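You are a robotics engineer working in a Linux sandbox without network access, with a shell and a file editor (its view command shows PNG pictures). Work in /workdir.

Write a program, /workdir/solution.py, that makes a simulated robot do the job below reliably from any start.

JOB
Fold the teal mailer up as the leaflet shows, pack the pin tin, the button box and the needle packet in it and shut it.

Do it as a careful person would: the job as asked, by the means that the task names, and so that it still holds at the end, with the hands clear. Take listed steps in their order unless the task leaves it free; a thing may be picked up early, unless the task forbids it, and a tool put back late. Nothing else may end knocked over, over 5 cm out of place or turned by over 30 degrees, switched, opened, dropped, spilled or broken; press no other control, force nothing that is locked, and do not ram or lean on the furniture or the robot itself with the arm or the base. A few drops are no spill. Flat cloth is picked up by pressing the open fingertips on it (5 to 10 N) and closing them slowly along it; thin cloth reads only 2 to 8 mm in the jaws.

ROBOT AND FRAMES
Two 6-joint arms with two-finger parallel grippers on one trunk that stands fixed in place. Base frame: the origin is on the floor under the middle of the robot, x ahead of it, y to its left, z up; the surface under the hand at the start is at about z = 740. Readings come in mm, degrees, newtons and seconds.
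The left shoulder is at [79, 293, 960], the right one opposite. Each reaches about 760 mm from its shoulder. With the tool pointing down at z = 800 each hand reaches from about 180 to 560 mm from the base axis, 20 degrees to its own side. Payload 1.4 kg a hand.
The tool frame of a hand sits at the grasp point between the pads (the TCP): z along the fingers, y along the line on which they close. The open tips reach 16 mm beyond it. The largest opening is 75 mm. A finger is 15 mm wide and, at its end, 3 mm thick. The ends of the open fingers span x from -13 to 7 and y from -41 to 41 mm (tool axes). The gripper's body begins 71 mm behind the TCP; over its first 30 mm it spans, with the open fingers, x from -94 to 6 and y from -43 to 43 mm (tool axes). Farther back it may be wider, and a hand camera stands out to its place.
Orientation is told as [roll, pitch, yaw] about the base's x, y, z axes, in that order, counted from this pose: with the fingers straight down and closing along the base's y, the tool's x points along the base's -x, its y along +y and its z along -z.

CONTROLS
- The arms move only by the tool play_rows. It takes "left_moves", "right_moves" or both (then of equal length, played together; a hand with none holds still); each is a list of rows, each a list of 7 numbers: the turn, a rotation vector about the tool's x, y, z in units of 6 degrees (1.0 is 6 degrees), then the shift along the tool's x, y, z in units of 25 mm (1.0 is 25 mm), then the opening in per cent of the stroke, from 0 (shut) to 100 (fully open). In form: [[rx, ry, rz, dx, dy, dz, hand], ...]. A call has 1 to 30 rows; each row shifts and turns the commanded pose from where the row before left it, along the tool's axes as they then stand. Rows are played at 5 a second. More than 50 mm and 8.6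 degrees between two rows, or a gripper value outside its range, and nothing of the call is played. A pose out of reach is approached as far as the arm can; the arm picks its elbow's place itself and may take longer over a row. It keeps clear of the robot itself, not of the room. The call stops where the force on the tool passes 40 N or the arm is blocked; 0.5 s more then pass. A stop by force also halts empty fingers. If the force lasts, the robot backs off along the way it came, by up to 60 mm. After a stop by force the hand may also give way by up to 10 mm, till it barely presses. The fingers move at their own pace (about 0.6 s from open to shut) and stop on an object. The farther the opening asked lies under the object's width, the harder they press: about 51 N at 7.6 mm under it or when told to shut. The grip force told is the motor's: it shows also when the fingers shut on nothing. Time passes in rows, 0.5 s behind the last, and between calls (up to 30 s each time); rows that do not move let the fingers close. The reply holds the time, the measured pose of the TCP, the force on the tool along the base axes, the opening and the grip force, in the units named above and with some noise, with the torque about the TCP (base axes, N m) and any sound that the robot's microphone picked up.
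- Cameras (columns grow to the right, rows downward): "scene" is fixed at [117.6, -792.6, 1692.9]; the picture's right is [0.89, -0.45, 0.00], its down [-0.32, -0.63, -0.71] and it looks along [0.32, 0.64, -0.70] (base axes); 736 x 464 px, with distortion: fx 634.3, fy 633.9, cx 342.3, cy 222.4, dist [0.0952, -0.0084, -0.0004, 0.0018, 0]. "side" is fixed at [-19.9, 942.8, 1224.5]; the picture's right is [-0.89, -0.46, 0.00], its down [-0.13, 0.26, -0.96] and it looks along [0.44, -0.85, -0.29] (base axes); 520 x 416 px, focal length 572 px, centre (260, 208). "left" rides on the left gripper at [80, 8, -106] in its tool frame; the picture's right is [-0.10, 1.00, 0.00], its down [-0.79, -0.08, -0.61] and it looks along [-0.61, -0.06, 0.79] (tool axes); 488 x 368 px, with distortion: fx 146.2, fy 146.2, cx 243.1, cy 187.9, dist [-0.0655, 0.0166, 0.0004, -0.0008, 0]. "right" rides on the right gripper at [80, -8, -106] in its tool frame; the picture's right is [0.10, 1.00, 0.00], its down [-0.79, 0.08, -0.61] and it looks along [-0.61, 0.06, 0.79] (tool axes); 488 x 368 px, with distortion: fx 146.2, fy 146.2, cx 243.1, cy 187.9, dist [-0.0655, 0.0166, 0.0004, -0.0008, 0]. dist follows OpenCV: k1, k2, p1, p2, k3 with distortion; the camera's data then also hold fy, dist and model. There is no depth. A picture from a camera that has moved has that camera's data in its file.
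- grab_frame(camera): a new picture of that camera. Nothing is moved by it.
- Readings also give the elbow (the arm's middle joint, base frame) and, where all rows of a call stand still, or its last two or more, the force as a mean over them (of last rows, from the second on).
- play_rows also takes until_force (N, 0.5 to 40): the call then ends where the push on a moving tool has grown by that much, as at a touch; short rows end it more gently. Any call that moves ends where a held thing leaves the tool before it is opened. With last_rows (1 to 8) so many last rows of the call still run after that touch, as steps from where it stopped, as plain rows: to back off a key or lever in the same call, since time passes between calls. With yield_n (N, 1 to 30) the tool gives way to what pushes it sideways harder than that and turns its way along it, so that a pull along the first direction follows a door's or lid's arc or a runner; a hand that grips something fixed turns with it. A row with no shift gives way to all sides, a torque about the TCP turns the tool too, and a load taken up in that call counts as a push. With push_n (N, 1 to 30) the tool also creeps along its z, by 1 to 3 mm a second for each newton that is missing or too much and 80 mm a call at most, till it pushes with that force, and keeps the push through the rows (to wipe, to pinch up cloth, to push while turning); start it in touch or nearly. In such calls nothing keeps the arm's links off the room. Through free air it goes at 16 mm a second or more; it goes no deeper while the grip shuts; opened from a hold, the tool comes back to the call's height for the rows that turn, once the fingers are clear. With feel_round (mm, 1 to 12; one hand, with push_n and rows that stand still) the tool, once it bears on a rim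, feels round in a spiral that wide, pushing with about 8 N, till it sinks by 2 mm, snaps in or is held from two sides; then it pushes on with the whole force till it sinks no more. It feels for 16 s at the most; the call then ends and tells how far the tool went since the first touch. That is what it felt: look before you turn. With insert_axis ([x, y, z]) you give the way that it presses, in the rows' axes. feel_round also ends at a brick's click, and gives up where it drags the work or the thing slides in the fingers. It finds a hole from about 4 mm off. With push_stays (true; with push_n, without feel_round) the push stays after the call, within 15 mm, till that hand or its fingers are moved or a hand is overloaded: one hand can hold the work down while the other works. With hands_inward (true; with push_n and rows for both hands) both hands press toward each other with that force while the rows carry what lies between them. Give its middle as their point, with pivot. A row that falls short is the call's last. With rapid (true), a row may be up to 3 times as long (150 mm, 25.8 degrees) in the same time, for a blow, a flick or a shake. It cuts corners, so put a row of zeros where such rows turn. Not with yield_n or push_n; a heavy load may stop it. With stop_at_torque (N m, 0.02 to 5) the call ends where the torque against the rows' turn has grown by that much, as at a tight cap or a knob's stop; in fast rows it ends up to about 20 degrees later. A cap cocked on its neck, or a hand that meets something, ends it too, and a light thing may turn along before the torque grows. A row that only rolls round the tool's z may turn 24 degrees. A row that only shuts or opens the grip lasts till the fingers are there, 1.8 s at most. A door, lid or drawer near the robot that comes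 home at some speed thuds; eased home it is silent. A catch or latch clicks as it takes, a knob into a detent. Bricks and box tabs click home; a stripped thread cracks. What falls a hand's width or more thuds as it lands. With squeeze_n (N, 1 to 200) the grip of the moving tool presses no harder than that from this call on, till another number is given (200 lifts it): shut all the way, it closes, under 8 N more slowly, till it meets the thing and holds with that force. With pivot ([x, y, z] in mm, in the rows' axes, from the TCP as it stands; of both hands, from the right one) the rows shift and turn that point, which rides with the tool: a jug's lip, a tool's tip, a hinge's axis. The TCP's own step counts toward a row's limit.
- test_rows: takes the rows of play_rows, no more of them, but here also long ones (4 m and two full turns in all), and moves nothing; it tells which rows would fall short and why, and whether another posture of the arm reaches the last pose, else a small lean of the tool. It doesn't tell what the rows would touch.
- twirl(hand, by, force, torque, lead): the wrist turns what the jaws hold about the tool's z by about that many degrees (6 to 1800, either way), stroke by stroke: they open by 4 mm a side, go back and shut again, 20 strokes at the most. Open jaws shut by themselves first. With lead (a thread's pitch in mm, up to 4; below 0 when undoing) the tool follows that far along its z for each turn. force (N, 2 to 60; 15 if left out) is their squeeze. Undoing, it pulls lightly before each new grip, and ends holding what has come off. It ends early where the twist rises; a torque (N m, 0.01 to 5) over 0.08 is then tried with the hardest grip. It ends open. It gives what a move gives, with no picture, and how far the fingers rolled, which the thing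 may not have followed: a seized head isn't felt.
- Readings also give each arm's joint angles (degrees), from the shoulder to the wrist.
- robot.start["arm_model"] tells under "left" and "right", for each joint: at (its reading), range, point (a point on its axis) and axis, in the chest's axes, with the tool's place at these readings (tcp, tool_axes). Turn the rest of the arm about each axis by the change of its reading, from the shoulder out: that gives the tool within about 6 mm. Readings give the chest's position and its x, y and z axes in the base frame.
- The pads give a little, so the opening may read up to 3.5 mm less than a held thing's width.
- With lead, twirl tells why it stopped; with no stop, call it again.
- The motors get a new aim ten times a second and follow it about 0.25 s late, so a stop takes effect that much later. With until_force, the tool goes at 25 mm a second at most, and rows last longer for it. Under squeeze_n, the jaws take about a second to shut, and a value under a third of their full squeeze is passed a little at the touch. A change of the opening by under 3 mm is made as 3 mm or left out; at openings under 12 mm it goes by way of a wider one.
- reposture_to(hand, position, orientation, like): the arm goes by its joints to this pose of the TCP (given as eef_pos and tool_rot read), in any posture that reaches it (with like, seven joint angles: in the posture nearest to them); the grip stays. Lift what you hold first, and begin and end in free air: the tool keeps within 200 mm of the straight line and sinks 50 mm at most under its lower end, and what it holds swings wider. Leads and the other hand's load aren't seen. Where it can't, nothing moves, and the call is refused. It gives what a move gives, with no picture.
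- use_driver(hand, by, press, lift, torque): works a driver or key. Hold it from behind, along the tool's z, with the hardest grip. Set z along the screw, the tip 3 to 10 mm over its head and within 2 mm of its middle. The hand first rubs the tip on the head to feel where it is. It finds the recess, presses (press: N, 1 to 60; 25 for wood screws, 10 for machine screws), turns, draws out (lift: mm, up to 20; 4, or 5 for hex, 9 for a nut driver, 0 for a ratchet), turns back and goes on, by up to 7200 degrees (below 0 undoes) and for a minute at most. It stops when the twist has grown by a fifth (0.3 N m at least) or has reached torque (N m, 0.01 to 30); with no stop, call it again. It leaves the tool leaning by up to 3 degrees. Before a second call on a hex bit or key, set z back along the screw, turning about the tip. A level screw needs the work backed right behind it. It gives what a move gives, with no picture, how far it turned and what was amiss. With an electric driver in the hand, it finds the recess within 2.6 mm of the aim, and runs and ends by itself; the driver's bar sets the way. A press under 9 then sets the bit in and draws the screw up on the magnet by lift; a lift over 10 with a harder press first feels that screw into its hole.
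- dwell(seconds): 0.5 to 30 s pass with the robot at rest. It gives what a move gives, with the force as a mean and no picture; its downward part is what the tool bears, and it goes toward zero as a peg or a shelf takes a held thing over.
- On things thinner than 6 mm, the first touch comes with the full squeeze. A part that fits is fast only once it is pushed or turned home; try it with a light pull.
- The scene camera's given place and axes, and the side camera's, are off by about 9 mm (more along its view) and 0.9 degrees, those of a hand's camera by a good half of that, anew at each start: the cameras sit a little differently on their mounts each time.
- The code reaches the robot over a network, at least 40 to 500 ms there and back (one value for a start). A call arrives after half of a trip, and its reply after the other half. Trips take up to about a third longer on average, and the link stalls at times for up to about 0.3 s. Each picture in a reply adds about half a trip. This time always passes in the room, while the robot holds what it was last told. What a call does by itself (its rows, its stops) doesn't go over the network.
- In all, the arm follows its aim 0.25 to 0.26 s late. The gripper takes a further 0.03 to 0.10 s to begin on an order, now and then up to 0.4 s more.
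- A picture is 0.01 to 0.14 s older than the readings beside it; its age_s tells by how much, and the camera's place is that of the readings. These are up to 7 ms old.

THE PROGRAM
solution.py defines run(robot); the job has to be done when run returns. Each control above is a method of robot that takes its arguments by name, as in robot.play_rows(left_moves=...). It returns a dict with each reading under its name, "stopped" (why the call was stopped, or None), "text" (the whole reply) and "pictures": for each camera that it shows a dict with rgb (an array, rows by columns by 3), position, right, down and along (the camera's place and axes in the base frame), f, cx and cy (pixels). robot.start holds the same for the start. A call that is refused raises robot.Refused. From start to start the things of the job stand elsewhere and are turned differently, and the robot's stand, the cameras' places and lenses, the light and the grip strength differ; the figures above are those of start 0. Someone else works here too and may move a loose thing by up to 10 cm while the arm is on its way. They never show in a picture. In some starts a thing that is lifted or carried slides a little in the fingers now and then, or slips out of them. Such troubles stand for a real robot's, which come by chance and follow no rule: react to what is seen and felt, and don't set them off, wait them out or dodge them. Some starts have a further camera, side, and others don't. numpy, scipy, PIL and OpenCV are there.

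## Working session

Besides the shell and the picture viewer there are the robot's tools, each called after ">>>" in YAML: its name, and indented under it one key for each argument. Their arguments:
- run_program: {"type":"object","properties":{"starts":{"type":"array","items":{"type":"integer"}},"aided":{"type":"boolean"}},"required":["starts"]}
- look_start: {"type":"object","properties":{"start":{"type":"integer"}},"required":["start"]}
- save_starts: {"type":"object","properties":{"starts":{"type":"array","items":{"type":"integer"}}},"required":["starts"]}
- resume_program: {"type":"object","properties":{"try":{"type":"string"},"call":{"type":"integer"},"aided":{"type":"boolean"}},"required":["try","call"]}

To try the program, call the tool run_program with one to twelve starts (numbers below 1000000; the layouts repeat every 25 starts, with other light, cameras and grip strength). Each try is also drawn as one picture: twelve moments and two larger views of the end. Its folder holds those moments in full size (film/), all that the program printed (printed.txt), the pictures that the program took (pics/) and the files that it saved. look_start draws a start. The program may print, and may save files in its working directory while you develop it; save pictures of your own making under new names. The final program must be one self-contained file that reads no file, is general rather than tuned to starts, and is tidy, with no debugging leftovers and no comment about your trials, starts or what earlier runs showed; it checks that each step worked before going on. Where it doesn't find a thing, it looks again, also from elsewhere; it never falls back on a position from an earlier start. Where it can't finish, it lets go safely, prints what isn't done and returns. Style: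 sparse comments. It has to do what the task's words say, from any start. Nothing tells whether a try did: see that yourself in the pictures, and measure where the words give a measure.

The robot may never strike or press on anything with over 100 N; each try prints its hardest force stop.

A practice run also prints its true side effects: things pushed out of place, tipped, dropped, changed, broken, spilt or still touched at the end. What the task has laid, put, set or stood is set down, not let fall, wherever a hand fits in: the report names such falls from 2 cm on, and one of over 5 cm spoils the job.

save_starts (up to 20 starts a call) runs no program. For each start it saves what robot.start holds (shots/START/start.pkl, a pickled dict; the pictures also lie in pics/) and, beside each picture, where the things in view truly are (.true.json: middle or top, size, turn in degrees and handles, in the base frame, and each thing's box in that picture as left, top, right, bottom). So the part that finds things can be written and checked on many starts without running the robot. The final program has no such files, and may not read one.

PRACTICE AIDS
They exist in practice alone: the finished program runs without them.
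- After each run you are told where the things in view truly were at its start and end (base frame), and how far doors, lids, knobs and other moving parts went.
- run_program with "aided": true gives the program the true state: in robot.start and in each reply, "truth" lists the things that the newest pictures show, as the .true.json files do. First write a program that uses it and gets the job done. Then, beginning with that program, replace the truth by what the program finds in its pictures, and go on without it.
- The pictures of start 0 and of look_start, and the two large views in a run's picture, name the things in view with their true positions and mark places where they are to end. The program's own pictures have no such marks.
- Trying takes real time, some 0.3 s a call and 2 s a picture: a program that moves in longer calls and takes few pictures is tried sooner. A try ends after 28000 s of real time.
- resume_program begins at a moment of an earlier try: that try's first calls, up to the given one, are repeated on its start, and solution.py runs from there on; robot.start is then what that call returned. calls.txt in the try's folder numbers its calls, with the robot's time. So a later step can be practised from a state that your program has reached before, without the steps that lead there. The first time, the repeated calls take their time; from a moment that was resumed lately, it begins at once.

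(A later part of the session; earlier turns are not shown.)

>>> run_program:
  starts: [132,133,134,135,136,137,138,139]
  aided: true

```text
start 132: the program ran to its end; ended at 1356 s after 565 calls; force stops 0; side effects: none; picture: runs/091_start132/film.png
truly, at the start (base frame, mm): teal mailer middle [447.0, -123.0, 741.0], turned -91.0 degrees; pin tin middle [559.0, 164.0, 748.0], turned 76.0 degrees; teal mailer inside top [451.0, -123.0, 743.0], turned -91.0 degrees; button box middle [554.0, 65.0, 748.0], turned 162.0 degrees; needle packet middle [635.0, 152.0, 748.0], turned -76.0 degrees; teal mailer front wall middle [373.0, -122.0, 741.0], turned to 0.0 degrees (shut 90.0, open 0.0); teal mailer right front ear middle [372.0, -217.0, 741.0], turned to -0.0 degrees (shut 90.0, open 0.0); teal mailer left front ear middle [377.0, -27.0, 741.0], turned to -0.0 degrees (shut 90.0, open 0.0); teal mailer right outer wall middle [444.0, -229.0, 741.0], turned to -0.0 degrees (shut 90.0, open 0.0); teal mailer left outer wall middle [449.0, -17.0, 741.0], turned to -0.0 degrees (shut 90.0, open 0.0); teal mailer right wall top middle [444.0, -260.0, 741.0], turned to -0.0 degrees (shut 90.0, open 0.0); teal mailer left wall top middle [450.0, 13.0, 741.0], turned to -0.0 degrees (shut 90.0, open 0.0); teal mailer right inner wall middle [443.0, -290.0, 741.0], turned to -0.0 degrees (shut 90.0, open 0.0); teal mailer back wall middle [521.0, -125.0, 741.0], turned to -0.0 degrees (shut 90.0, open 0.0); teal mailer right back ear middle [517.0, -220.0, 741.0], turned to 0.0 degrees (shut 90.0, open 0.0); teal mailer left inner wall middle [451.0, 43.0, 741.0], turned to -0.0 degrees (shut 90.0, open 0.0)
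truly, at the end (base frame, mm): teal mailer middle [390.0, -40.0, 741.0], turned 106.0 degrees; pin tin middle [417.0, -61.0, 751.0], turned -73.0 degrees; teal mailer inside top [386.0, -41.0, 743.0], turned 106.0 degrees; button box middle [402.0, -8.0, 751.0], turned 107.0 degrees; needle packet middle [366.0, -48.0, 751.0], turned 107.0 degrees; ribbon reel middle [404.0, -495.0, 778.0], turned 0.0 degrees; ribbon reel middle [458.0, -495.0, 778.0], turned 0.0 degrees; teal mailer right wall top middle [369.0, 32.0, 796.0], turned to 90.7 degrees (shut 90.0, open 0.0); teal mailer right outer wall middle [368.0, 35.0, 769.0], turned to 89.5 degrees (shut 90.0, open 0.0); teal mailer right front ear middle [395.0, 39.0, 768.0], turned to 89.4 degrees (shut 90.0, open 0.0); teal mailer right inner wall middle [370.0, 28.0, 770.0], turned to 88.5 degrees (shut 90.0, open 0.0); ribbon reel middle [512.0, -495.0, 778.0], turned 0.0 degrees; teal mailer right lid wing middle [370.0, 23.0, 775.0], turned to 94.0 degrees (shut 90.0, open 0.0); teal mailer right back ear middle [344.0, 25.0, 767.0], turned to 89.4 degrees (shut 90.0, open 0.0); reel holder middle [512.0, -495.0, 747.0], turned 0.0 degrees; teal mailer left wall top middle [411.0, -112.0, 796.0], turned to 93.0 degrees (shut 90.0, open 0.0)
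truly, parts that move: teal mailer front wall turns from 90 (shut) to 0 (open) degrees: 0 at the start, 0 to 145.7 on the way, 89.1 at the end; teal mailer right front ear turns from 90 (shut) to 0 (open) degrees: -0 at the start, -26.3 to 154.2 on the way, 89.4 at the end; teal mailer left front ear turns from 90 (shut) to 0 (open) degrees: -0 at the start, -26.3 to 158.3 on the way, 89.4 at the end; teal mailer right outer wall turns from 90 (shut) to 0 (open) degrees: -0 at the start, -0 to 90.5 on the way, 89.5 at the end; teal mailer left outer wall turns from 90 (shut) to 0 (open) degrees: -0 at the start, -0 to 90.5 on the way, 89.5 at the end; teal mailer right wall top turns from 90 (shut) to 0 (open) degrees: -0 at the start, -0 to 97.6 on the way, 90.7 at the end; teal mailer left wall top turns from 90 (shut) to 0 (open) degrees: -0 at the start, -0 to 98.9 on the way, 93 at the end; teal mailer right inner wall turns from 90 (shut) to 0 (open) degrees: -0 at the start, -0 to 112 on the way, 88.5 at the end

start 133: the program ran to its end; ended at 1387 s after 498 calls; force stops 0; side effects: none; picture: runs/091_start133/film.png
truly, at the start (base frame, mm): teal mailer middle [470.0, -118.0, 741.0], turned 152.0 degrees; pin tin middle [471.0, 161.0, 748.0], turned 65.0 degrees; teal mailer inside top [468.0, -121.0, 743.0], turned 152.0 degrees; button box middle [434.0, 274.0, 748.0], turned -117.0 degrees; needle packet middle [710.0, 260.0, 748.0], turned 23.0 degrees; teal mailer right back ear middle [352.0, -137.0, 741.0], turned to 0.0 degrees (shut 90.0, open 0.0); teal mailer right wall top middle [349.0, -53.0, 741.0], turned to -0.0 degrees (shut 90.0, open 0.0); teal mailer right inner wall middle [323.0, -39.0, 741.0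], turned to -0.0 degrees (shut 90.0, open 0.0); teal mailer right outer wall middle [376.0, -68.0, 741.0], turned to -0.0 degrees (shut 90.0, open 0.0); teal mailer right lid wing middle [324.0, -206.0, 741.0], turned to 0.0 degrees (shut 90.0, open 0.0); teal mailer back wall middle [435.0, -183.0, 741.0], turned to -0.0 degrees (shut 90.0, open 0.0); teal mailer lid middle [401.0, -247.0, 741.0], turned to -0.0 degrees (shut 90.0, open 0.0); teal mailer right front ear middle [420.0, -9.0, 741.0], turned to -0.0 degrees (shut 90.0, open 0.0); teal mailer tuck flap middle [368.0, -307.0, 741.0], turned to -0.0 degrees (shut 90.0, open 0.0); teal mailer front wall middle [505.0, -53.0, 741.0], turned to 0.0 degrees (shut 90.0, open 0.0); teal mailer left back ear middle [519.0, -226.0, 741.0], turned to 0.0 degrees (shut 90.0, open 0.0)
truly, at the end (base frame, mm): teal mailer middle [410.0, -23.0, 741.0], turned 107.0 degrees; pin tin middle [438.0, -43.0, 751.0], turned 108.0 degrees; teal mailer inside top [406.0, -24.0, 743.0], turned 107.0 degrees; button box middle [418.0, 14.0, 751.0], turned 108.0 degrees; needle packet middle [386.0, -31.0, 751.0], turned -72.0 degrees; ribbon reel middle [454.0, -395.0, 778.0], turned 0.0 degrees; ribbon reel middle [508.0, -395.0, 778.0], turned 0.0 degrees; teal mailer left wall top middle [432.0, -94.0, 796.0], turned to 92.9 degrees (shut 90.0, open 0.0); teal mailer left back ear middle [407.0, -102.0, 767.0], turned to 89.4 degrees (shut 90.0, open 0.0); teal mailer left outer wall middle [433.0, -98.0, 769.0], turned to 89.5 degrees (shut 90.0, open 0.0); teal mailer left lid wing middle [428.0, -86.0, 775.0], turned to 93.4 degrees (shut 90.0, open 0.0); teal mailer left inner wall middle [431.0, -91.0, 769.0],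 turned to 86.4 degrees (shut 90.0, open 0.0); ribbon reel middle [562.0, -395.0, 778.0], turned 0.0 degrees; teal mailer right wall top middle [387.0, 49.0, 796.0], turned to 91.7 degrees (shut 90.0, open 0.0); teal mailer left front ear middle [458.0, -86.0, 768.0], turned to 89.4 degrees (shut 90.0, open 0.0); teal mailer right outer wall middle [386.0, 52.0, 769.0], turned to 89.5 degrees (shut 90.0, open 0.0)
truly, parts that move: teal mailer right back ear turns from 90 (shut) to 0 (open) degrees: 0 at the start, -54.2 to 151.2 on the way, 89.4 at the end; teal mailer right wall top turns from 90 (shut) to 0 (open) degrees: -0 at the start, -0 to 98.4 on the way, 91.7 at the end; teal mailer right inner wall turns from 90 (shut) to 0 (open) degrees: -0 at the start, -0 to 110.5 on the way, 87.5 at the end; teal mailer right outer wall turns from 90 (shut) to 0 (open) degrees: -0 at the start, -0.5 to 90.5 on the way, 89.5 at the end; teal mailer right lid wing turns from 90 (shut) to 0 (open) degrees: 0 at the start, 0 to 156.8 on the way, 93.3 at the end; teal mailer back wall turns from 90 (shut) to 0 (open) degrees: -0 at the start, -0.1 to 153.5 on the way, 91.3 at the end; teal mailer lid turns from 90 (shut) to 0 (open) degrees: -0 at the start, -91.1 to 91.5 on the way, 90.7 at the end; teal mailer right front ear turns from 90 (shut) to 0 (open) degrees: -0 at the start, -27.9 to 155.8 on the way, 89.4 at the end

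start 134: the program ran to its end; ended at 1179 s after 499 calls; force stops 0; side effects: none; picture: runs/091_start134/film.png
truly, at the start (base frame, mm): teal mailer middle [365.0, -244.0, 741.0], turned 118.0 degrees; pin tin middle [501.0, 20.0, 748.0], turned -77.0 degrees; teal mailer inside top [361.0, -246.0, 743.0], turned 118.0 degrees; button box middle [406.0, -28.0, 748.0], turned 75.0 degrees; needle packet middle [312.0, 29.0, 748.0], turned 97.0 degrees; teal mailer back wall middle [299.0, -278.0, 741.0], turned to -0.0 degrees (shut 90.0, open 0.0); teal mailer right back ear middle [257.0, -193.0, 741.0], turned to 0.0 degrees (shut 90.0, open 0.0); teal mailer right outer wall middle [316.0, -150.0, 741.0], turned to -0.0 degrees (shut 90.0, open 0.0); teal mailer front wall middle [430.0, -210.0, 741.0], turned to 0.0 degrees (shut 90.0, open 0.0); teal mailer right wall top middle [301.0, -123.0, 741.0], turned to -0.0 degrees (shut 90.0, open 0.0); teal mailer right front ear middle [385.0, -126.0, 741.0], turned to -0.0 degrees (shut 90.0, open 0.0); teal mailer lid middle [235.0, -312.0, 741.0], turned to -0.0 degrees (shut 90.0, open 0.0); teal mailer right lid wing middle [195.0, -235.0, 741.0], turned to 0.0 degrees (shut 90.0, open 0.0); teal mailer left back ear middle [345.0, -361.0, 741.0], turned to 0.0 degrees (shut 90.0, open 0.0); teal mailer right inner wall middle [287.0, -96.0, 741.0], turned to -0.0 degrees (shut 90.0, open 0.0); teal mailer left outer wall middle [414.0, -338.0, 741.0], turned to -0.0 degrees (shut 90.0, open 0.0)
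truly, at the end (base frame, mm): teal mailer middle [370.0, -82.0, 741.0], turned 90.0 degrees; pin tin middle [388.0, -108.0, 751.0], turned -89.0 degrees; teal mailer inside top [366.0, -82.0, 743.0], turned 90.0 degrees; button box middle [389.0, -53.0, 751.0], turned 90.0 degrees; needle packet middle [511.0, 129.0, 753.0], turned 1.0 degrees; ribbon reel middle [358.0, -545.0, 778.0], turned 0.0 degrees; ribbon reel middle [304.0, -545.0, 778.0], turned 0.0 degrees; teal mailer right lid wing middle [293.0, 5.0, 829.0], turned to 0.1 degrees (shut 90.0, open 0.0); ribbon reel middle [412.0, -545.0, 778.0], turned 0.0 degrees; teal mailer right wall top middle [370.0, -7.0, 796.0], turned to 93.3 degrees (shut 90.0, open 0.0); reel holder middle [412.0, -545.0, 747.0], turned 0.0 degrees; ribbon reel middle [466.0, -545.0, 778.0], turned 0.0 degrees; teal mailer right outer wall middle [370.0, -3.0, 769.0], turned to 89.5 degrees (shut 90.0, open 0.0); teal mailer right back ear middle [343.0, -7.0, 768.0], turned to 89.4 degrees (shut 90.0, open 0.0); teal mailer right inner wall middle [370.0, -11.0, 769.0], turned to 86.0 degrees (shut 90.0, open 0.0); teal mailer right front ear middle [397.0, -7.0, 767.0], turned to 89.4 degrees (shut 90.0, open 0.0)
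truly, parts that move: teal mailer back wall turns from 90 (shut) to 0 (open) degrees: -0 at the start, -0 to 155.8 on the way, 89.5 at the end; teal mailer right back ear turns from 90 (shut) to 0 (open) degrees: 0 at the start, -62.1 to 149.1 on the way, 89.4 at the end; teal mailer right outer wall turns from 90 (shut) to 0 (open) degrees: -0 at the start, -0 to 90.5 on the way, 89.5 at the end; teal mailer front wall turns from 90 (shut) to 0 (open) degrees: 0 at the start, 0 to 147.1 on the way, 89.9 at the end; teal mailer right wall top turns from 90 (shut) to 0 (open) degrees: -0 at the start, -0 to 98.9 on the way, 93.3 at the end; teal mailer right front ear turns from 90 (shut) to 0 (open) degrees: -0 at the start, -29 to 153.6 on the way, 89.4 at the end; teal mailer lid turns from 90 (shut) to 0 (open) degrees: -0 at the start, -80.2 to 32 on the way, -42.2 at the end; teal mailer right lid wing turns from 90 (shut) to 0 (open) degrees: 0 at the start, 0 to 0.1 on the way, 0.1 at the end

start 135: the program ran to its end; ended at 1317 s after 533 calls; force stops 0; side effects: none; picture: runs/091_start135/film.png
truly, at the start (base frame, mm): teal mailer middle [388.0, -100.0, 741.0], turned 113.0 degrees; pin tin middle [315.0, 134.0, 748.0], turned 119.0 degrees; teal mailer inside top [384.0, -101.0, 743.0], turned 113.0 degrees; button box middle [391.0, 140.0, 748.0], turned -92.0 degrees; needle packet middle [627.0, 169.0, 748.0], turned -75.0 degrees; teal mailer back wall middle [320.0, -128.0, 741.0], turned to -0.0 degrees (shut 90.0, open 0.0); teal mailer right inner wall middle [324.0, 54.0, 741.0], turned to 0.0 degrees (shut 90.0, open 0.0); teal mailer lid middle [253.0, -156.0, 741.0], turned to -0.0 degrees (shut 90.0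, open 0.0); teal mailer right back ear middle [285.0, -40.0, 741.0], turned to 0.0 degrees (shut 90.0, open 0.0); teal mailer right wall top middle [336.0, 27.0, 741.0], turned to -0.0 degrees (shut 90.0, open 0.0); teal mailer right lid wing middle [220.0, -76.0, 741.0], turned to 0.0 degrees (shut 90.0, open 0.0); teal mailer left back ear middle [357.0, -215.0, 741.0], turned to 0.0 degrees (shut 90.0, open 0.0); teal mailer left lid wing middle [286.0, -236.0, 741.0], turned to 0.0 degrees (shut 90.0, open 0.0); teal mailer right front ear middle [419.0, 16.0, 741.0], turned to -0.0 degrees (shut 90.0, open 0.0); teal mailer tuck flap middle [189.0, -182.0, 741.0], turned to -0.0 degrees (shut 90.0, open 0.0); teal mailer right outer wall middle [347.0, -2.0, 741.0], turned to -0.0 degrees (shut 90.0, open 0.0)
truly, at the end (base frame, mm): teal mailer middle [381.0, -32.0, 741.0], turned 105.0 degrees; pin tin middle [408.0, -56.0, 751.0], turned 105.0 degrees; teal mailer inside top [377.0, -33.0, 743.0], turned 105.0 degrees; button box middle [395.0, -3.0, 751.0], turned -75.0 degrees; needle packet middle [359.0, -40.0, 751.0], turned 103.0 degrees; ribbon reel middle [354.0, -495.0, 778.0], turned 0.0 degrees; ribbon reel middle [408.0, -495.0, 778.0], turned 0.0 degrees; ribbon reel middle [462.0, -495.0, 778.0], turned 0.0 degrees; teal mailer right wall top middle [362.0, 41.0, 796.0], turned to 91.8 degrees (shut 90.0, open 0.0); teal mailer right outer wall middle [361.0, 44.0, 769.0], turned to 89.5 degrees (shut 90.0, open 0.0); teal mailer right front ear middle [388.0, 48.0, 768.0], turned to 89.4 degrees (shut 90.0, open 0.0); teal mailer right inner wall middle [363.0, 37.0, 770.0], turned to 87.4 degrees (shut 90.0, open 0.0); teal mailer right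 lid wing middle [363.0, 32.0, 775.0], turned to 92.7 degrees (shut 90.0, open 0.0); reel holder middle [462.0, -495.0, 747.0], turned 0.0 degrees; teal mailer right back ear middle [337.0, 34.0, 767.0], turned to 89.4 degrees (shut 90.0, open 0.0); ribbon reel middle [516.0, -495.0, 778.0], turned 0.0 degrees
truly, parts that move: teal mailer back wall turns from 90 (shut) to 0 (open) degrees: -0 at the start, -0.1 to 154.4 on the way, 91.4 at the end; teal mailer right inner wall turns from 90 (shut) to 0 (open) degrees: 0 at the start, 0 to 110.7 on the way, 87.4 at the end; teal mailer lid turns from 90 (shut) to 0 (open) degrees: -0 at the start, -93.1 to 91.5 on the way, 90.9 at the end; teal mailer right back ear turns from 90 (shut) to 0 (open) degrees: 0 at the start, -57.5 to 151.8 on the way, 89.4 at the end; teal mailer right wall top turns from 90 (shut) to 0 (open) degrees: -0 at the start, -0.4 to 97.9 on the way, 91.8 at the end; teal mailer right lid wing turns from 90 (shut) to 0 (open) degrees: 0 at the start, 0 to 156 on the way, 92.7 at the end; teal mailer left back ear turns from 90 (shut) to 0 (open) degrees: 0 at the start, -57.5 to 149.1 on the way, 89.4 at the end; teal mailer left lid wing turns from 90 (shut) to 0 (open) degrees: 0 at the start, -1.8 to 156.1 on the way, 92.8 at the end

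start 136: the program ran to its end; ended at 1317 s after 541 calls; force stops 0; side effects: none; picture: runs/091_start136/film.png
truly, at the start (base frame, mm): teal mailer middle [499.0, -168.0, 741.0], turned 163.0 degrees; pin tin middle [420.0, 9.0, 748.0], turned -71.0 degrees; teal mailer inside top [498.0, -172.0, 743.0], turned 163.0 degrees; button box middle [669.0, 85.0, 748.0], turned 61.0 degrees; needle packet middle [543.0, -24.0, 748.0], turned 9.0 degrees; teal mailer right inner wall middle [340.0, -119.0, 741.0], turned to -0.0 degrees (shut 90.0, open 0.0); teal mailer right wall top middle [368.0, -128.0, 741.0], turned to -0.0 degrees (shut 90.0, open 0.0); teal mailer right outer wall middle [398.0, -137.0, 741.0], turned to -0.0 degrees (shut 90.0, open 0.0); teal mailer right back ear middle [387.0, -209.0, 741.0], turned to 0.0 degrees (shut 90.0, open 0.0); teal mailer right front ear middle [430.0, -71.0, 741.0], turned to -0.0 degrees (shut 90.0, open 0.0); teal mailer right lid wing middle [373.0, -283.0, 741.0], turned to 0.0 degrees (shut 90.0, open 0.0); teal mailer back wall middle [478.0, -239.0, 741.0], turned to -0.0 degrees (shut 90.0, open 0.0); teal mailer lid middle [456.0, -308.0, 741.0], turned to -0.0 degrees (shut 90.0, open 0.0); teal mailer front wall middle [521.0, -98.0, 741.0], turned to 0.0 degrees (shut 90.0, open 0.0); teal mailer tuck flap middle [436.0, -374.0, 741.0], turned to -0.0 degrees (shut 90.0, open 0.0); teal mailer left back ear middle [569.0, -265.0, 741.0], turned to 0.0 degrees (shut 90.0, open 0.0)
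truly, at the end (base frame, mm): teal mailer middle [388.0, -59.0, 741.0], turned 108.0 degrees; pin tin middle [416.0, -83.0, 751.0], turned -71.0 degrees; teal mailer inside top [384.0, -60.0, 743.0], turned 108.0 degrees; button box middle [403.0, -29.0, 751.0], turned -72.0 degrees; needle packet middle [363.0, -67.0, 751.0], turned -72.0 degrees; ribbon reel middle [404.0, -545.0, 778.0], turned 0.0 degrees; teal mailer right wall top middle [365.0, 13.0, 796.0], turned to 91.5 degrees (shut 90.0, open 0.0); ribbon reel middle [458.0, -545.0, 778.0], turned 0.0 degrees; teal mailer right outer wall middle [364.0, 16.0, 769.0], turned to 89.5 degrees (shut 90.0, open 0.0); teal mailer right front ear middle [390.0, 21.0, 768.0], turned to 89.4 degrees (shut 90.0, open 0.0); teal mailer right inner wall middle [366.0, 9.0, 770.0], turned to 87.7 degrees (shut 90.0, open 0.0); teal mailer right lid wing middle [367.0, 4.0, 775.0], turned to 93.2 degrees (shut 90.0, open 0.0); teal mailer right back ear middle [340.0, 5.0, 767.0], turned to 89.4 degrees (shut 90.0, open 0.0); ribbon reel middle [512.0, -545.0, 778.0], turned 0.0 degrees; reel holder middle [512.0, -545.0, 747.0], turned 0.0 degrees; teal mailer lid middle [388.0, -59.0, 795.0], turned to 90.5 degrees (shut 90.0, open 0.0)
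truly, parts that move: teal mailer right inner wall turns from 90 (shut) to 0 (open) degrees: -0 at the start, -0 to 109.9 on the way, 87.7 at the end; teal mailer right wall top turns from 90 (shut) to 0 (open) degrees: -0 at the start, -0 to 98.9 on the way, 91.5 at the end; teal mailer right outer wall turns from 90 (shut) to 0 (open) degrees: -0 at the start, -0.1 to 90.5 on the way, 89.5 at the end; teal mailer right back ear turns from 90 (shut) to 0 (open) degrees: 0 at the start, -64.2 to 150 on the way, 89.4 at the end; teal mailer right front ear turns from 90 (shut) to 0 (open) degrees: -0 at the start, -24.5 to 153.9 on the way, 89.4 at the end; teal mailer right lid wing turns from 90 (shut) to 0 (open) degrees: 0 at the start, 0 to 156.9 on the way, 93.2 at the end; teal mailer back wall turns from 90 (shut) to 0 (open) degrees: -0 at the start, -0 to 156.5 on the way, 91.3 at the end; teal mailer lid turns from 90 (shut) to 0 (open) degrees: -0 at the start, -92.7 to 91.5 on the way, 90.5 at the end

start 137: the program ran to its end; ended at 1452 s after 619 calls; force stops 0; side effects: none; picture: runs/091_start137/film.png
truly, at the start (base frame, mm): teal mailer middle [339.0, -94.0, 741.0], turned 18.0 degrees; pin tin middle [256.0, 205.0, 748.0], turned 168.0 degrees; teal mailer inside top [338.0, -90.0, 743.0], turned 18.0 degrees; button box middle [457.0, 92.0, 748.0], turned -173.0 degrees; needle packet middle [479.0, 186.0, 748.0], turned 85.0 degrees; teal mailer left outer wall middle [238.0, -126.0, 741.0], turned to -0.0 degrees (shut 90.0, open 0.0); teal mailer front wall middle [362.0, -164.0, 741.0], turned to 0.0 degrees (shut 90.0, open 0.0); teal mailer back wall middle [316.0, -23.0, 741.0], turned to -0.0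 degrees (shut 90.0, open 0.0); teal mailer left front ear middle [271.0, -192.0, 741.0], turned to -0.0 degrees (shut 90.0, open 0.0); teal mailer left back ear middle [226.0, -54.0, 741.0], turned to 0.0 degrees (shut 90.0, open 0.0); teal mailer left wall top middle [209.0, -136.0, 741.0], turned to -0.0 degrees (shut 90.0, open 0.0); teal mailer left inner wall middle [180.0, -145.0, 741.0], turned to -0.0 degrees (shut 90.0, open 0.0); teal mailer right outer wall middle [440.0, -61.0, 741.0], turned to -0.0 degrees (shut 90.0, open 0.0); teal mailer right front ear middle [451.0, -133.0, 741.0], turned to -0.0 degrees (shut 90.0, open 0.0); teal mailer right back ear middle [407.0, 4.0, 741.0], turned to 0.0 degrees (shut 90.0, open 0.0); teal mailer lid middle [294.0, 46.0, 741.0], turned to -0.0 degrees (shut 90.0, open 0.0)
truly, at the end (base frame, mm): teal mailer middle [371.0, 7.0, 741.0], turned 108.0 degrees; pin tin middle [399.0, -12.0, 751.0], turned 109.0 degrees; teal mailer inside top [367.0, 6.0, 743.0], turned 108.0 degrees; button box middle [383.0, 40.0, 751.0], turned 109.0 degrees; needle packet middle [350.0, -1.0, 751.0], turned 107.0 degrees; ribbon reel middle [308.0, -445.0, 778.0], turned 0.0 degrees; ribbon reel middle [362.0, -445.0, 778.0], turned 0.0 degrees; ribbon reel middle [254.0, -445.0, 778.0], turned 0.0 degrees; ribbon reel middle [416.0, -445.0, 778.0], turned 0.0 degrees; reel holder middle [362.0, -445.0, 747.0], turned 0.0 degrees; ribbon reel middle [470.0, -445.0, 778.0], turned 0.0 degrees; teal mailer right wall top middle [348.0, 79.0, 796.0], turned to 91.5 degrees (shut 90.0, open 0.0); teal mailer right front ear middle [374.0, 87.0, 768.0], turned to 89.4 degrees (shut 90.0, open 0.0); teal mailer right outer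 wall middle [347.0, 82.0, 769.0], turned to 89.5 degrees (shut 90.0, open 0.0); teal mailer right inner wall middle [349.0, 76.0, 770.0], turned to 87.8 degrees (shut 90.0, open 0.0); teal mailer right lid wing middle [350.0, 70.0, 775.0], turned to 94.1 degrees (shut 90.0, open 0.0)
truly, parts that move: teal mailer left outer wall turns from 90 (shut) to 0 (open) degrees: -0 at the start, -0 to 90.5 on the way, 89.5 at the end; teal mailer front wall turns from 90 (shut) to 0 (open) degrees: 0 at the start, 0 to 146.8 on the way, 89.1 at the end; teal mailer back wall turns from 90 (shut) to 0 (open) degrees: -0 at the start, -0.1 to 151.5 on the way, 91.3 at the end; teal mailer left front ear turns from 90 (shut) to 0 (open) degrees: -0 at the start, -27.9 to 152.9 on the way, 89.4 at the end; teal mailer left back ear turns from 90 (shut) to 0 (open) degrees: 0 at the start, -47.1 to 151.5 on the way, 89.4 at the end; teal mailer left wall top turns from 90 (shut) to 0 (open) degrees: -0 at the start, -0.3 to 99.3 on the way, 92.5 at the end; teal mailer left inner wall turns from 90 (shut) to 0 (open) degrees: -0 at the start, -0 to 111.8 on the way, 86.8 at the end; teal mailer right outer wall turns from 90 (shut) to 0 (open) degrees: -0 at the start, -0.1 to 90.5 on the way, 89.5 at the end

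start 138: the program ran to its end; ended at 1370 s after 574 calls; force stops 0; side effects: none; picture: runs/091_start138/film.png
truly, at the start (base frame, mm): teal mailer middle [372.0, -227.0, 741.0], turned -80.0 degrees; pin tin middle [310.0, 81.0, 748.0], turned 11.0 degrees; teal mailer inside top [376.0, -226.0, 743.0], turned -80.0 degrees; button box middle [549.0, 19.0, 748.0], turned 29.0 degrees; needle packet middle [404.0, 145.0, 748.0], turned -84.0 degrees; teal mailer left inner wall middle [342.0, -62.0, 741.0], turned to -0.0 degrees (shut 90.0, open 0.0); teal mailer front wall middle [300.0, -240.0, 741.0], turned to 0.0 degrees (shut 90.0, open 0.0); teal mailer left front ear middle [284.0, -146.0, 741.0], turned to -0.0 degrees (shut 90.0, open 0.0); teal mailer left wall top middle [348.0, -92.0, 741.0], turned to -0.0 degrees (shut 90.0, open 0.0); teal mailer left outer wall middle [353.0, -122.0, 741.0], turned to -0.0 degrees (shut 90.0, open 0.0); teal mailer back wall middle [445.0, -213.0, 741.0], turned to -0.0 degrees (shut 90.0, open 0.0); teal mailer right front ear middle [318.0, -333.0, 741.0], turned to -0.0 degrees (shut 90.0, open 0.0); teal mailer right outer wall middle [391.0, -331.0, 741.0], turned to -0.0 degrees (shut 90.0, open 0.0); teal mailer left back ear middle [427.0, -120.0, 741.0], turned to 0.0 degrees (shut 90.0, open 0.0); teal mailer right back ear middle [460.0, -307.0, 741.0], turned to 0.0 degrees (shut 90.0, open 0.0); teal mailer right wall top middle [396.0, -361.0, 741.0], turned to -0.0 degrees (shut 90.0, open 0.0)
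truly, at the end (base frame, mm): teal mailer middle [397.0, -12.0, 741.0], turned 107.0 degrees; pin tin middle [422.0, -31.0, 751.0], turned -72.0 degrees; teal mailer inside top [393.0, -13.0, 743.0], turned 107.0 degrees; button box middle [407.0, 23.0, 751.0], turned -73.0 degrees; needle packet middle [372.0, -18.0, 751.0], turned 106.0 degrees; ribbon reel middle [358.0, -495.0, 778.0], turned 0.0 degrees; ribbon reel middle [304.0, -495.0, 778.0], turned 0.0 degrees; ribbon reel middle [412.0, -495.0, 778.0], turned 0.0 degrees; teal mailer right wall top middle [375.0, 61.0, 796.0], turned to 91.7 degrees (shut 90.0, open 0.0); reel holder middle [412.0, -495.0, 747.0], turned 0.0 degrees; ribbon reel middle [466.0, -495.0, 778.0], turned 0.0 degrees; teal mailer right outer wall middle [374.0, 64.0, 769.0], turned to 89.5 degrees (shut 90.0, open 0.0); teal mailer right front ear middle [401.0, 68.0, 768.0], turned to 89.4 degrees (shut 90.0, open 0.0); teal mailer right inner wall middle [376.0, 57.0, 770.0], turned to 87.6 degrees (shut 90.0, open 0.0); teal mailer right lid wing middle [377.0, 51.0, 775.0], turned to 94.1 degrees (shut 90.0, open 0.0); teal mailer right back ear middle [350.0, 53.0, 767.0], turned to 89.4 degrees (shut 90.0, open 0.0)
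truly, parts that move: teal mailer left inner wall turns from 90 (shut) to 0 (open) degrees: -0 at the start, -0 to 112.3 on the way, 88 at the end; teal mailer front wall turns from 90 (shut) to 0 (open) degrees: 0 at the start, 0 to 147.4 on the way, 89.1 at the end; teal mailer left front ear turns from 90 (shut) to 0 (open) degrees: -0 at the start, -30.2 to 156.6 on the way, 89.4 at the end; teal mailer left wall top turns from 90 (shut) to 0 (open) degrees: -0 at the start, -0.6 to 99.2 on the way, 91.1 at the end; teal mailer left outer wall turns from 90 (shut) to 0 (open) degrees: -0 at the start, -0.1 to 90.5 on the way, 89.5 at the end; teal mailer back wall turns from 90 (shut) to 0 (open) degrees: -0 at the start, -0.2 to 153.1 on the way, 91.4 at the end; teal mailer right front ear turns from 90 (shut) to 0 (open) degrees: -0 at the start, -30.2 to 156 on the way, 89.4 at the end; teal mailer right outer wall turns from 90 (shut) to 0 (open) degrees: -0 at the start, -0 to 90.6 on the way, 89.5 at the end

start 139: the program ran to its end; ended at 1211 s after 501 calls; force stops 0; side effects: none; picture: runs/091_start139/film.png
truly, at the start (base frame, mm): teal mailer middle [503.0, -93.0, 741.0], turned 42.0 degrees; pin tin middle [673.0, 245.0, 748.0], turned 175.0 degrees; teal mailer inside top [500.0, -90.0, 743.0], turned 42.0 degrees; button box middle [468.0, 155.0, 748.0], turned 175.0 degrees; needle packet middle [606.0, 157.0, 748.0], turned -99.0 degrees; teal mailer tuck flap middle [360.0, 68.0, 741.0], turned to -0.0 degrees (shut 90.0, open 0.0); teal mailer left back ear middle [384.0, -102.0, 741.0], turned to 0.0 degrees (shut 90.0, open 0.0); teal mailer left lid wing middle [341.0, -41.0, 741.0], turned to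 0.0 degrees (shut 90.0, open 0.0); teal mailer right lid wing middle [470.0, 75.0, 741.0], turned to 0.0 degrees (shut 90.0, open 0.0); teal mailer left inner wall middle [378.0, -203.0, 741.0], turned to -0.0 degrees (shut 90.0, open 0.0); teal mailer left wall top middle [401.0, -184.0, 741.0], turned to -0.0 degrees (shut 90.0, open 0.0); teal mailer lid middle [405.0, 17.0, 741.0], turned to -0.0 degrees (shut 90.0, open 0.0); teal mailer left outer wall middle [424.0, -163.0, 741.0], turned to -0.0 degrees (shut 90.0, open 0.0); teal mailer back wall middle [453.0, -37.0, 741.0], turned to -0.0 degrees (shut 90.0, open 0.0); teal mailer left front ear middle [480.0, -210.0, 741.0], turned to -0.0 degrees (shut 90.0, open 0.0); teal mailer right back ear middle [525.0, 25.0, 741.0], turned to 0.0 degrees (shut 90.0, open 0.0)
truly, at the end (base frame, mm): teal mailer middle [380.0, 12.0, 741.0], turned 95.0 degrees; pin tin middle [403.0, -17.0, 751.0], turned 95.0 degrees; teal mailer inside top [376.0, 12.0, 743.0], turned 95.0 degrees; button box middle [400.0, 37.0, 751.0], turned 95.0 degrees; needle packet middle [318.0, 145.0, 753.0], turned -50.0 degrees; ribbon reel middle [404.0, -445.0, 778.0], turned 0.0 degrees; teal mailer right lid wing middle [296.0, 92.0, 830.0], turned to -0.7 degrees (shut 90.0, open 0.0); ribbon reel middle [458.0, -445.0, 778.0], turned 0.0 degrees; teal mailer right wall top middle [374.0, 87.0, 796.0], turned to 92.9 degrees (shut 90.0, open 0.0); teal mailer right outer wall middle [373.0, 90.0, 769.0], turned to 89.5 degrees (shut 90.0, open 0.0); teal mailer right back ear middle [347.0, 84.0, 768.0], turned to 89.4 degrees (shut 90.0, open 0.0); teal mailer right inner wall middle [374.0, 83.0, 769.0], turned to 86.3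 degrees (shut 90.0, open 0.0); teal mailer right front ear middle [400.0, 89.0, 767.0], turned to 89.4 degrees (shut 90.0, open 0.0); ribbon reel middle [512.0, -445.0, 778.0], turned 0.0 degrees; teal mailer left lid wing middle [311.0, -81.0, 830.0], turned to 0.1 degrees (shut 90.0, open 0.0); reel holder middle [512.0, -445.0, 747.0], turned 0.0 degrees
truly, parts that move: teal mailer tuck flap turns from 90 (shut) to 0 (open) degrees: -0 at the start, -0 to 5.5 on the way, 0.4 at the end; teal mailer left back ear turns from 90 (shut) to 0 (open) degrees: 0 at the start, -55.2 to 150.9 on the way, 89.4 at the end; teal mailer left lid wing turns from 90 (shut) to 0 (open) degrees: 0 at the start, -0.1 to 0.4 on the way, 0.1 at the end; teal mailer right lid wing turns from 90 (shut) to 0 (open) degrees: 0 at the start, -0.7 to 0.6 on the way, -0.7 at the end; teal mailer left inner wall turns from 90 (shut) to 0 (open) degrees: -0 at the start, -0 to 112.2 on the way, 87 at the end; teal mailer left wall top turns from 90 (shut) to 0 (open) degrees: -0 at the start, -0.2 to 99.1 on the way, 92.3 at the end; teal mailer lid turns from 90 (shut) to 0 (open) degrees: -0 at the start, -78.4 to 35.1 on the way, -41.4 at the end; teal mailer left outer wall turns from 90 (shut) to 0 (open) degrees: -0 at the start, -0.1 to 90.5 on the way, 89.5 at the end
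```

```bash
cd /workdir; ls; wc -l src/*
```

```text
__pycache__
build.sh
dev.py
dr
dra
dry.py
dryrun.py
ed.py
exp.py
fake.py
geo.py
good_075.py
good_080.py
kin.py
lg
log.txt
main.py
off.py
pics
probe.py
remeasure.py
runs
see.py
shots
sol
solution.py
src
start0
steps.py
steps2.py
tab.py
tmp
tools.py
trace.txt
trc
vis.py
  112 src/a_geometry.py
  151 src/b_arm.py
  157 src/c_shapes.py
  279 src/d_vision.py
  205 src/e_rig.py
  163 src/f_poses.py
  344 src/g_bench.py
  583 src/h_job.py
 1994 total
```

```bash
cd /workdir; for s in 132 133 134 135 136 137 138 139; do echo "== $s"; grep -E 'FAULT|!!|STOP|locate|mailer is|not done|Not done' runs/091_start$s/log.txt | cut -c1-220; done
```

```text
== 132
  FAULT pack1pin
!! Could not pack the pin tin: the fingers do not hold the pin tin.
  locate pin 460,49,-51 err 1.7,-0.3,5 z748 tilt0 in box 74,-76,6
!! Could not pack the needle packet: the fingers do not hold the needle packet.
!! Could not shut the lid: the lid does not stay shut.
!! The mailer is folded, packed and shut.
== 133
  FAULT astray
  !! regain left 327
  FAULT pack1but
!! Could not pack the button box: the fingers do not hold the button box.
  locate but 451,154,-6 err 0.5,-2.3,-2 z748 tilt0 in box 98,-29,6
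!! The mailer is folded, packed and shut.
== 134
  FAULT park3pin
!! Could not put the pin tin aside: test.
  locate pin 504,20,-75 err 1.3,-0.6,1 z748 tilt0 in box 168,-247,6
  FAULT pack1nee
!! Could not pack the needle packet: the fingers do not hold the needle packet.
  locate nee 316,40,-33 err -6.0,-1.1,1 z753 tilt90 in box 124,55,6
  locate nee 522,148,-7 err 12.1,-3.0,-6 z753 tilt90 in box 232,-151,6
  locate nee 510,152,-5 err 0.1,0.9,-4 z753 tilt90 in box 236,-139,6
  locate nee 510,145,-0 err 0.4,-6.2,1 z753 tilt90 in box 229,-139,6
!! Could not pack the needle packet: the fingers do not hold the needle packet.
  locate nee 510,138,-0 err 0.1,-5.9,1 z753 tilt90 in box 223,-139,6
!! Could not pack the needle packet: the fingers do not hold the needle packet.
  locate nee 515,129,1 err 4.2,-9.5,0 z753 tilt90 in box 212,-145,6
!! Could not pack the needle packet: the fingers do not hold the needle packet.
!! Not done: pack the needle packet; fold the right wing; fold the left wing; fold the tuck; shut the lid
== 135
  FAULT astray
  !! regain left 350
  FAULT pack3but
!! Could not pack the button box: test.
  locate but 321,193,89 err -3.2,-2.4,-1 z748 tilt0 in box 229,42,6
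!! Could not pack the button box: the fingers do not hold the button box.
  locate but 374,101,-84 err -2.8,-1.4,2 z748 tilt0 in box 135,-6,6
!! The mailer is folded, packed and shut.
== 136
  FAULT pack1pin
!! Could not pack the pin tin: the fingers do not hold the pin tin.
  locate pin 474,-4,-42 err 0.9,-2.2,-1 z748 tilt180 in box 88,-98,6
!! Could not pack the needle packet: the needle packet has been moved.
  FAULT pack1nee
!! Could not pack the needle packet: the fingers do not hold the needle packet.
  locate nee 601,121,-1 err 3.2,-0.5,1 z748 tilt0 in box 215,-219,6
!! The mailer is folded, packed and shut.
== 137
!! Could not lay the blank out: no way to slide the blank.
  FAULT offset
  FAULT pack1but
!! Could not pack the button box: the fingers do not hold the button box.
  locate but 442,134,125 err -0.2,0.3,0 z748 tilt180 in box 126,-71,6
!! The mailer is folded, packed and shut.
== 138
!! Could not pack the button box: the button box has been moved.
  FAULT pack3nee
!! Could not pack the needle packet: test.
  locate nee 326,170,90 err -0.0,2.5,1 z748 tilt0 in box 197,53,6
!! The mailer is folded, packed and shut.
== 139
  FAULT pack1nee
!! Could not pack the needle packet: the fingers do not hold the needle packet.
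  locate nee 328,163,118 err 0.2,10.3,-0 z753 tilt90 in box 156,37,6
  locate nee 332,158,-58 err 4.2,4.5,4 z753 tilt90 in box 150,34,6
!! Could not pack the needle packet: the fingers do not hold the needle packet.
  locate nee 325,151,-55 err -6.5,-4.3,4 z753 tilt90 in box 143,45,6
!! Could not pack the needle packet: the fingers do not hold the needle packet.
  locate nee 317,150,-42 err -7.8,-0.7,11 z753 tilt90 in box 144,52,6
  locate nee 320,146,-52 err -4.8,-5.3,1 z753 tilt90 in box 139,49,6
!! Could not pack the needle packet: the fingers do not hold the needle packet.
!! Not done: pack the needle packet; fold the right wing; fold the left wing; fold the tuck; shut the lid
```

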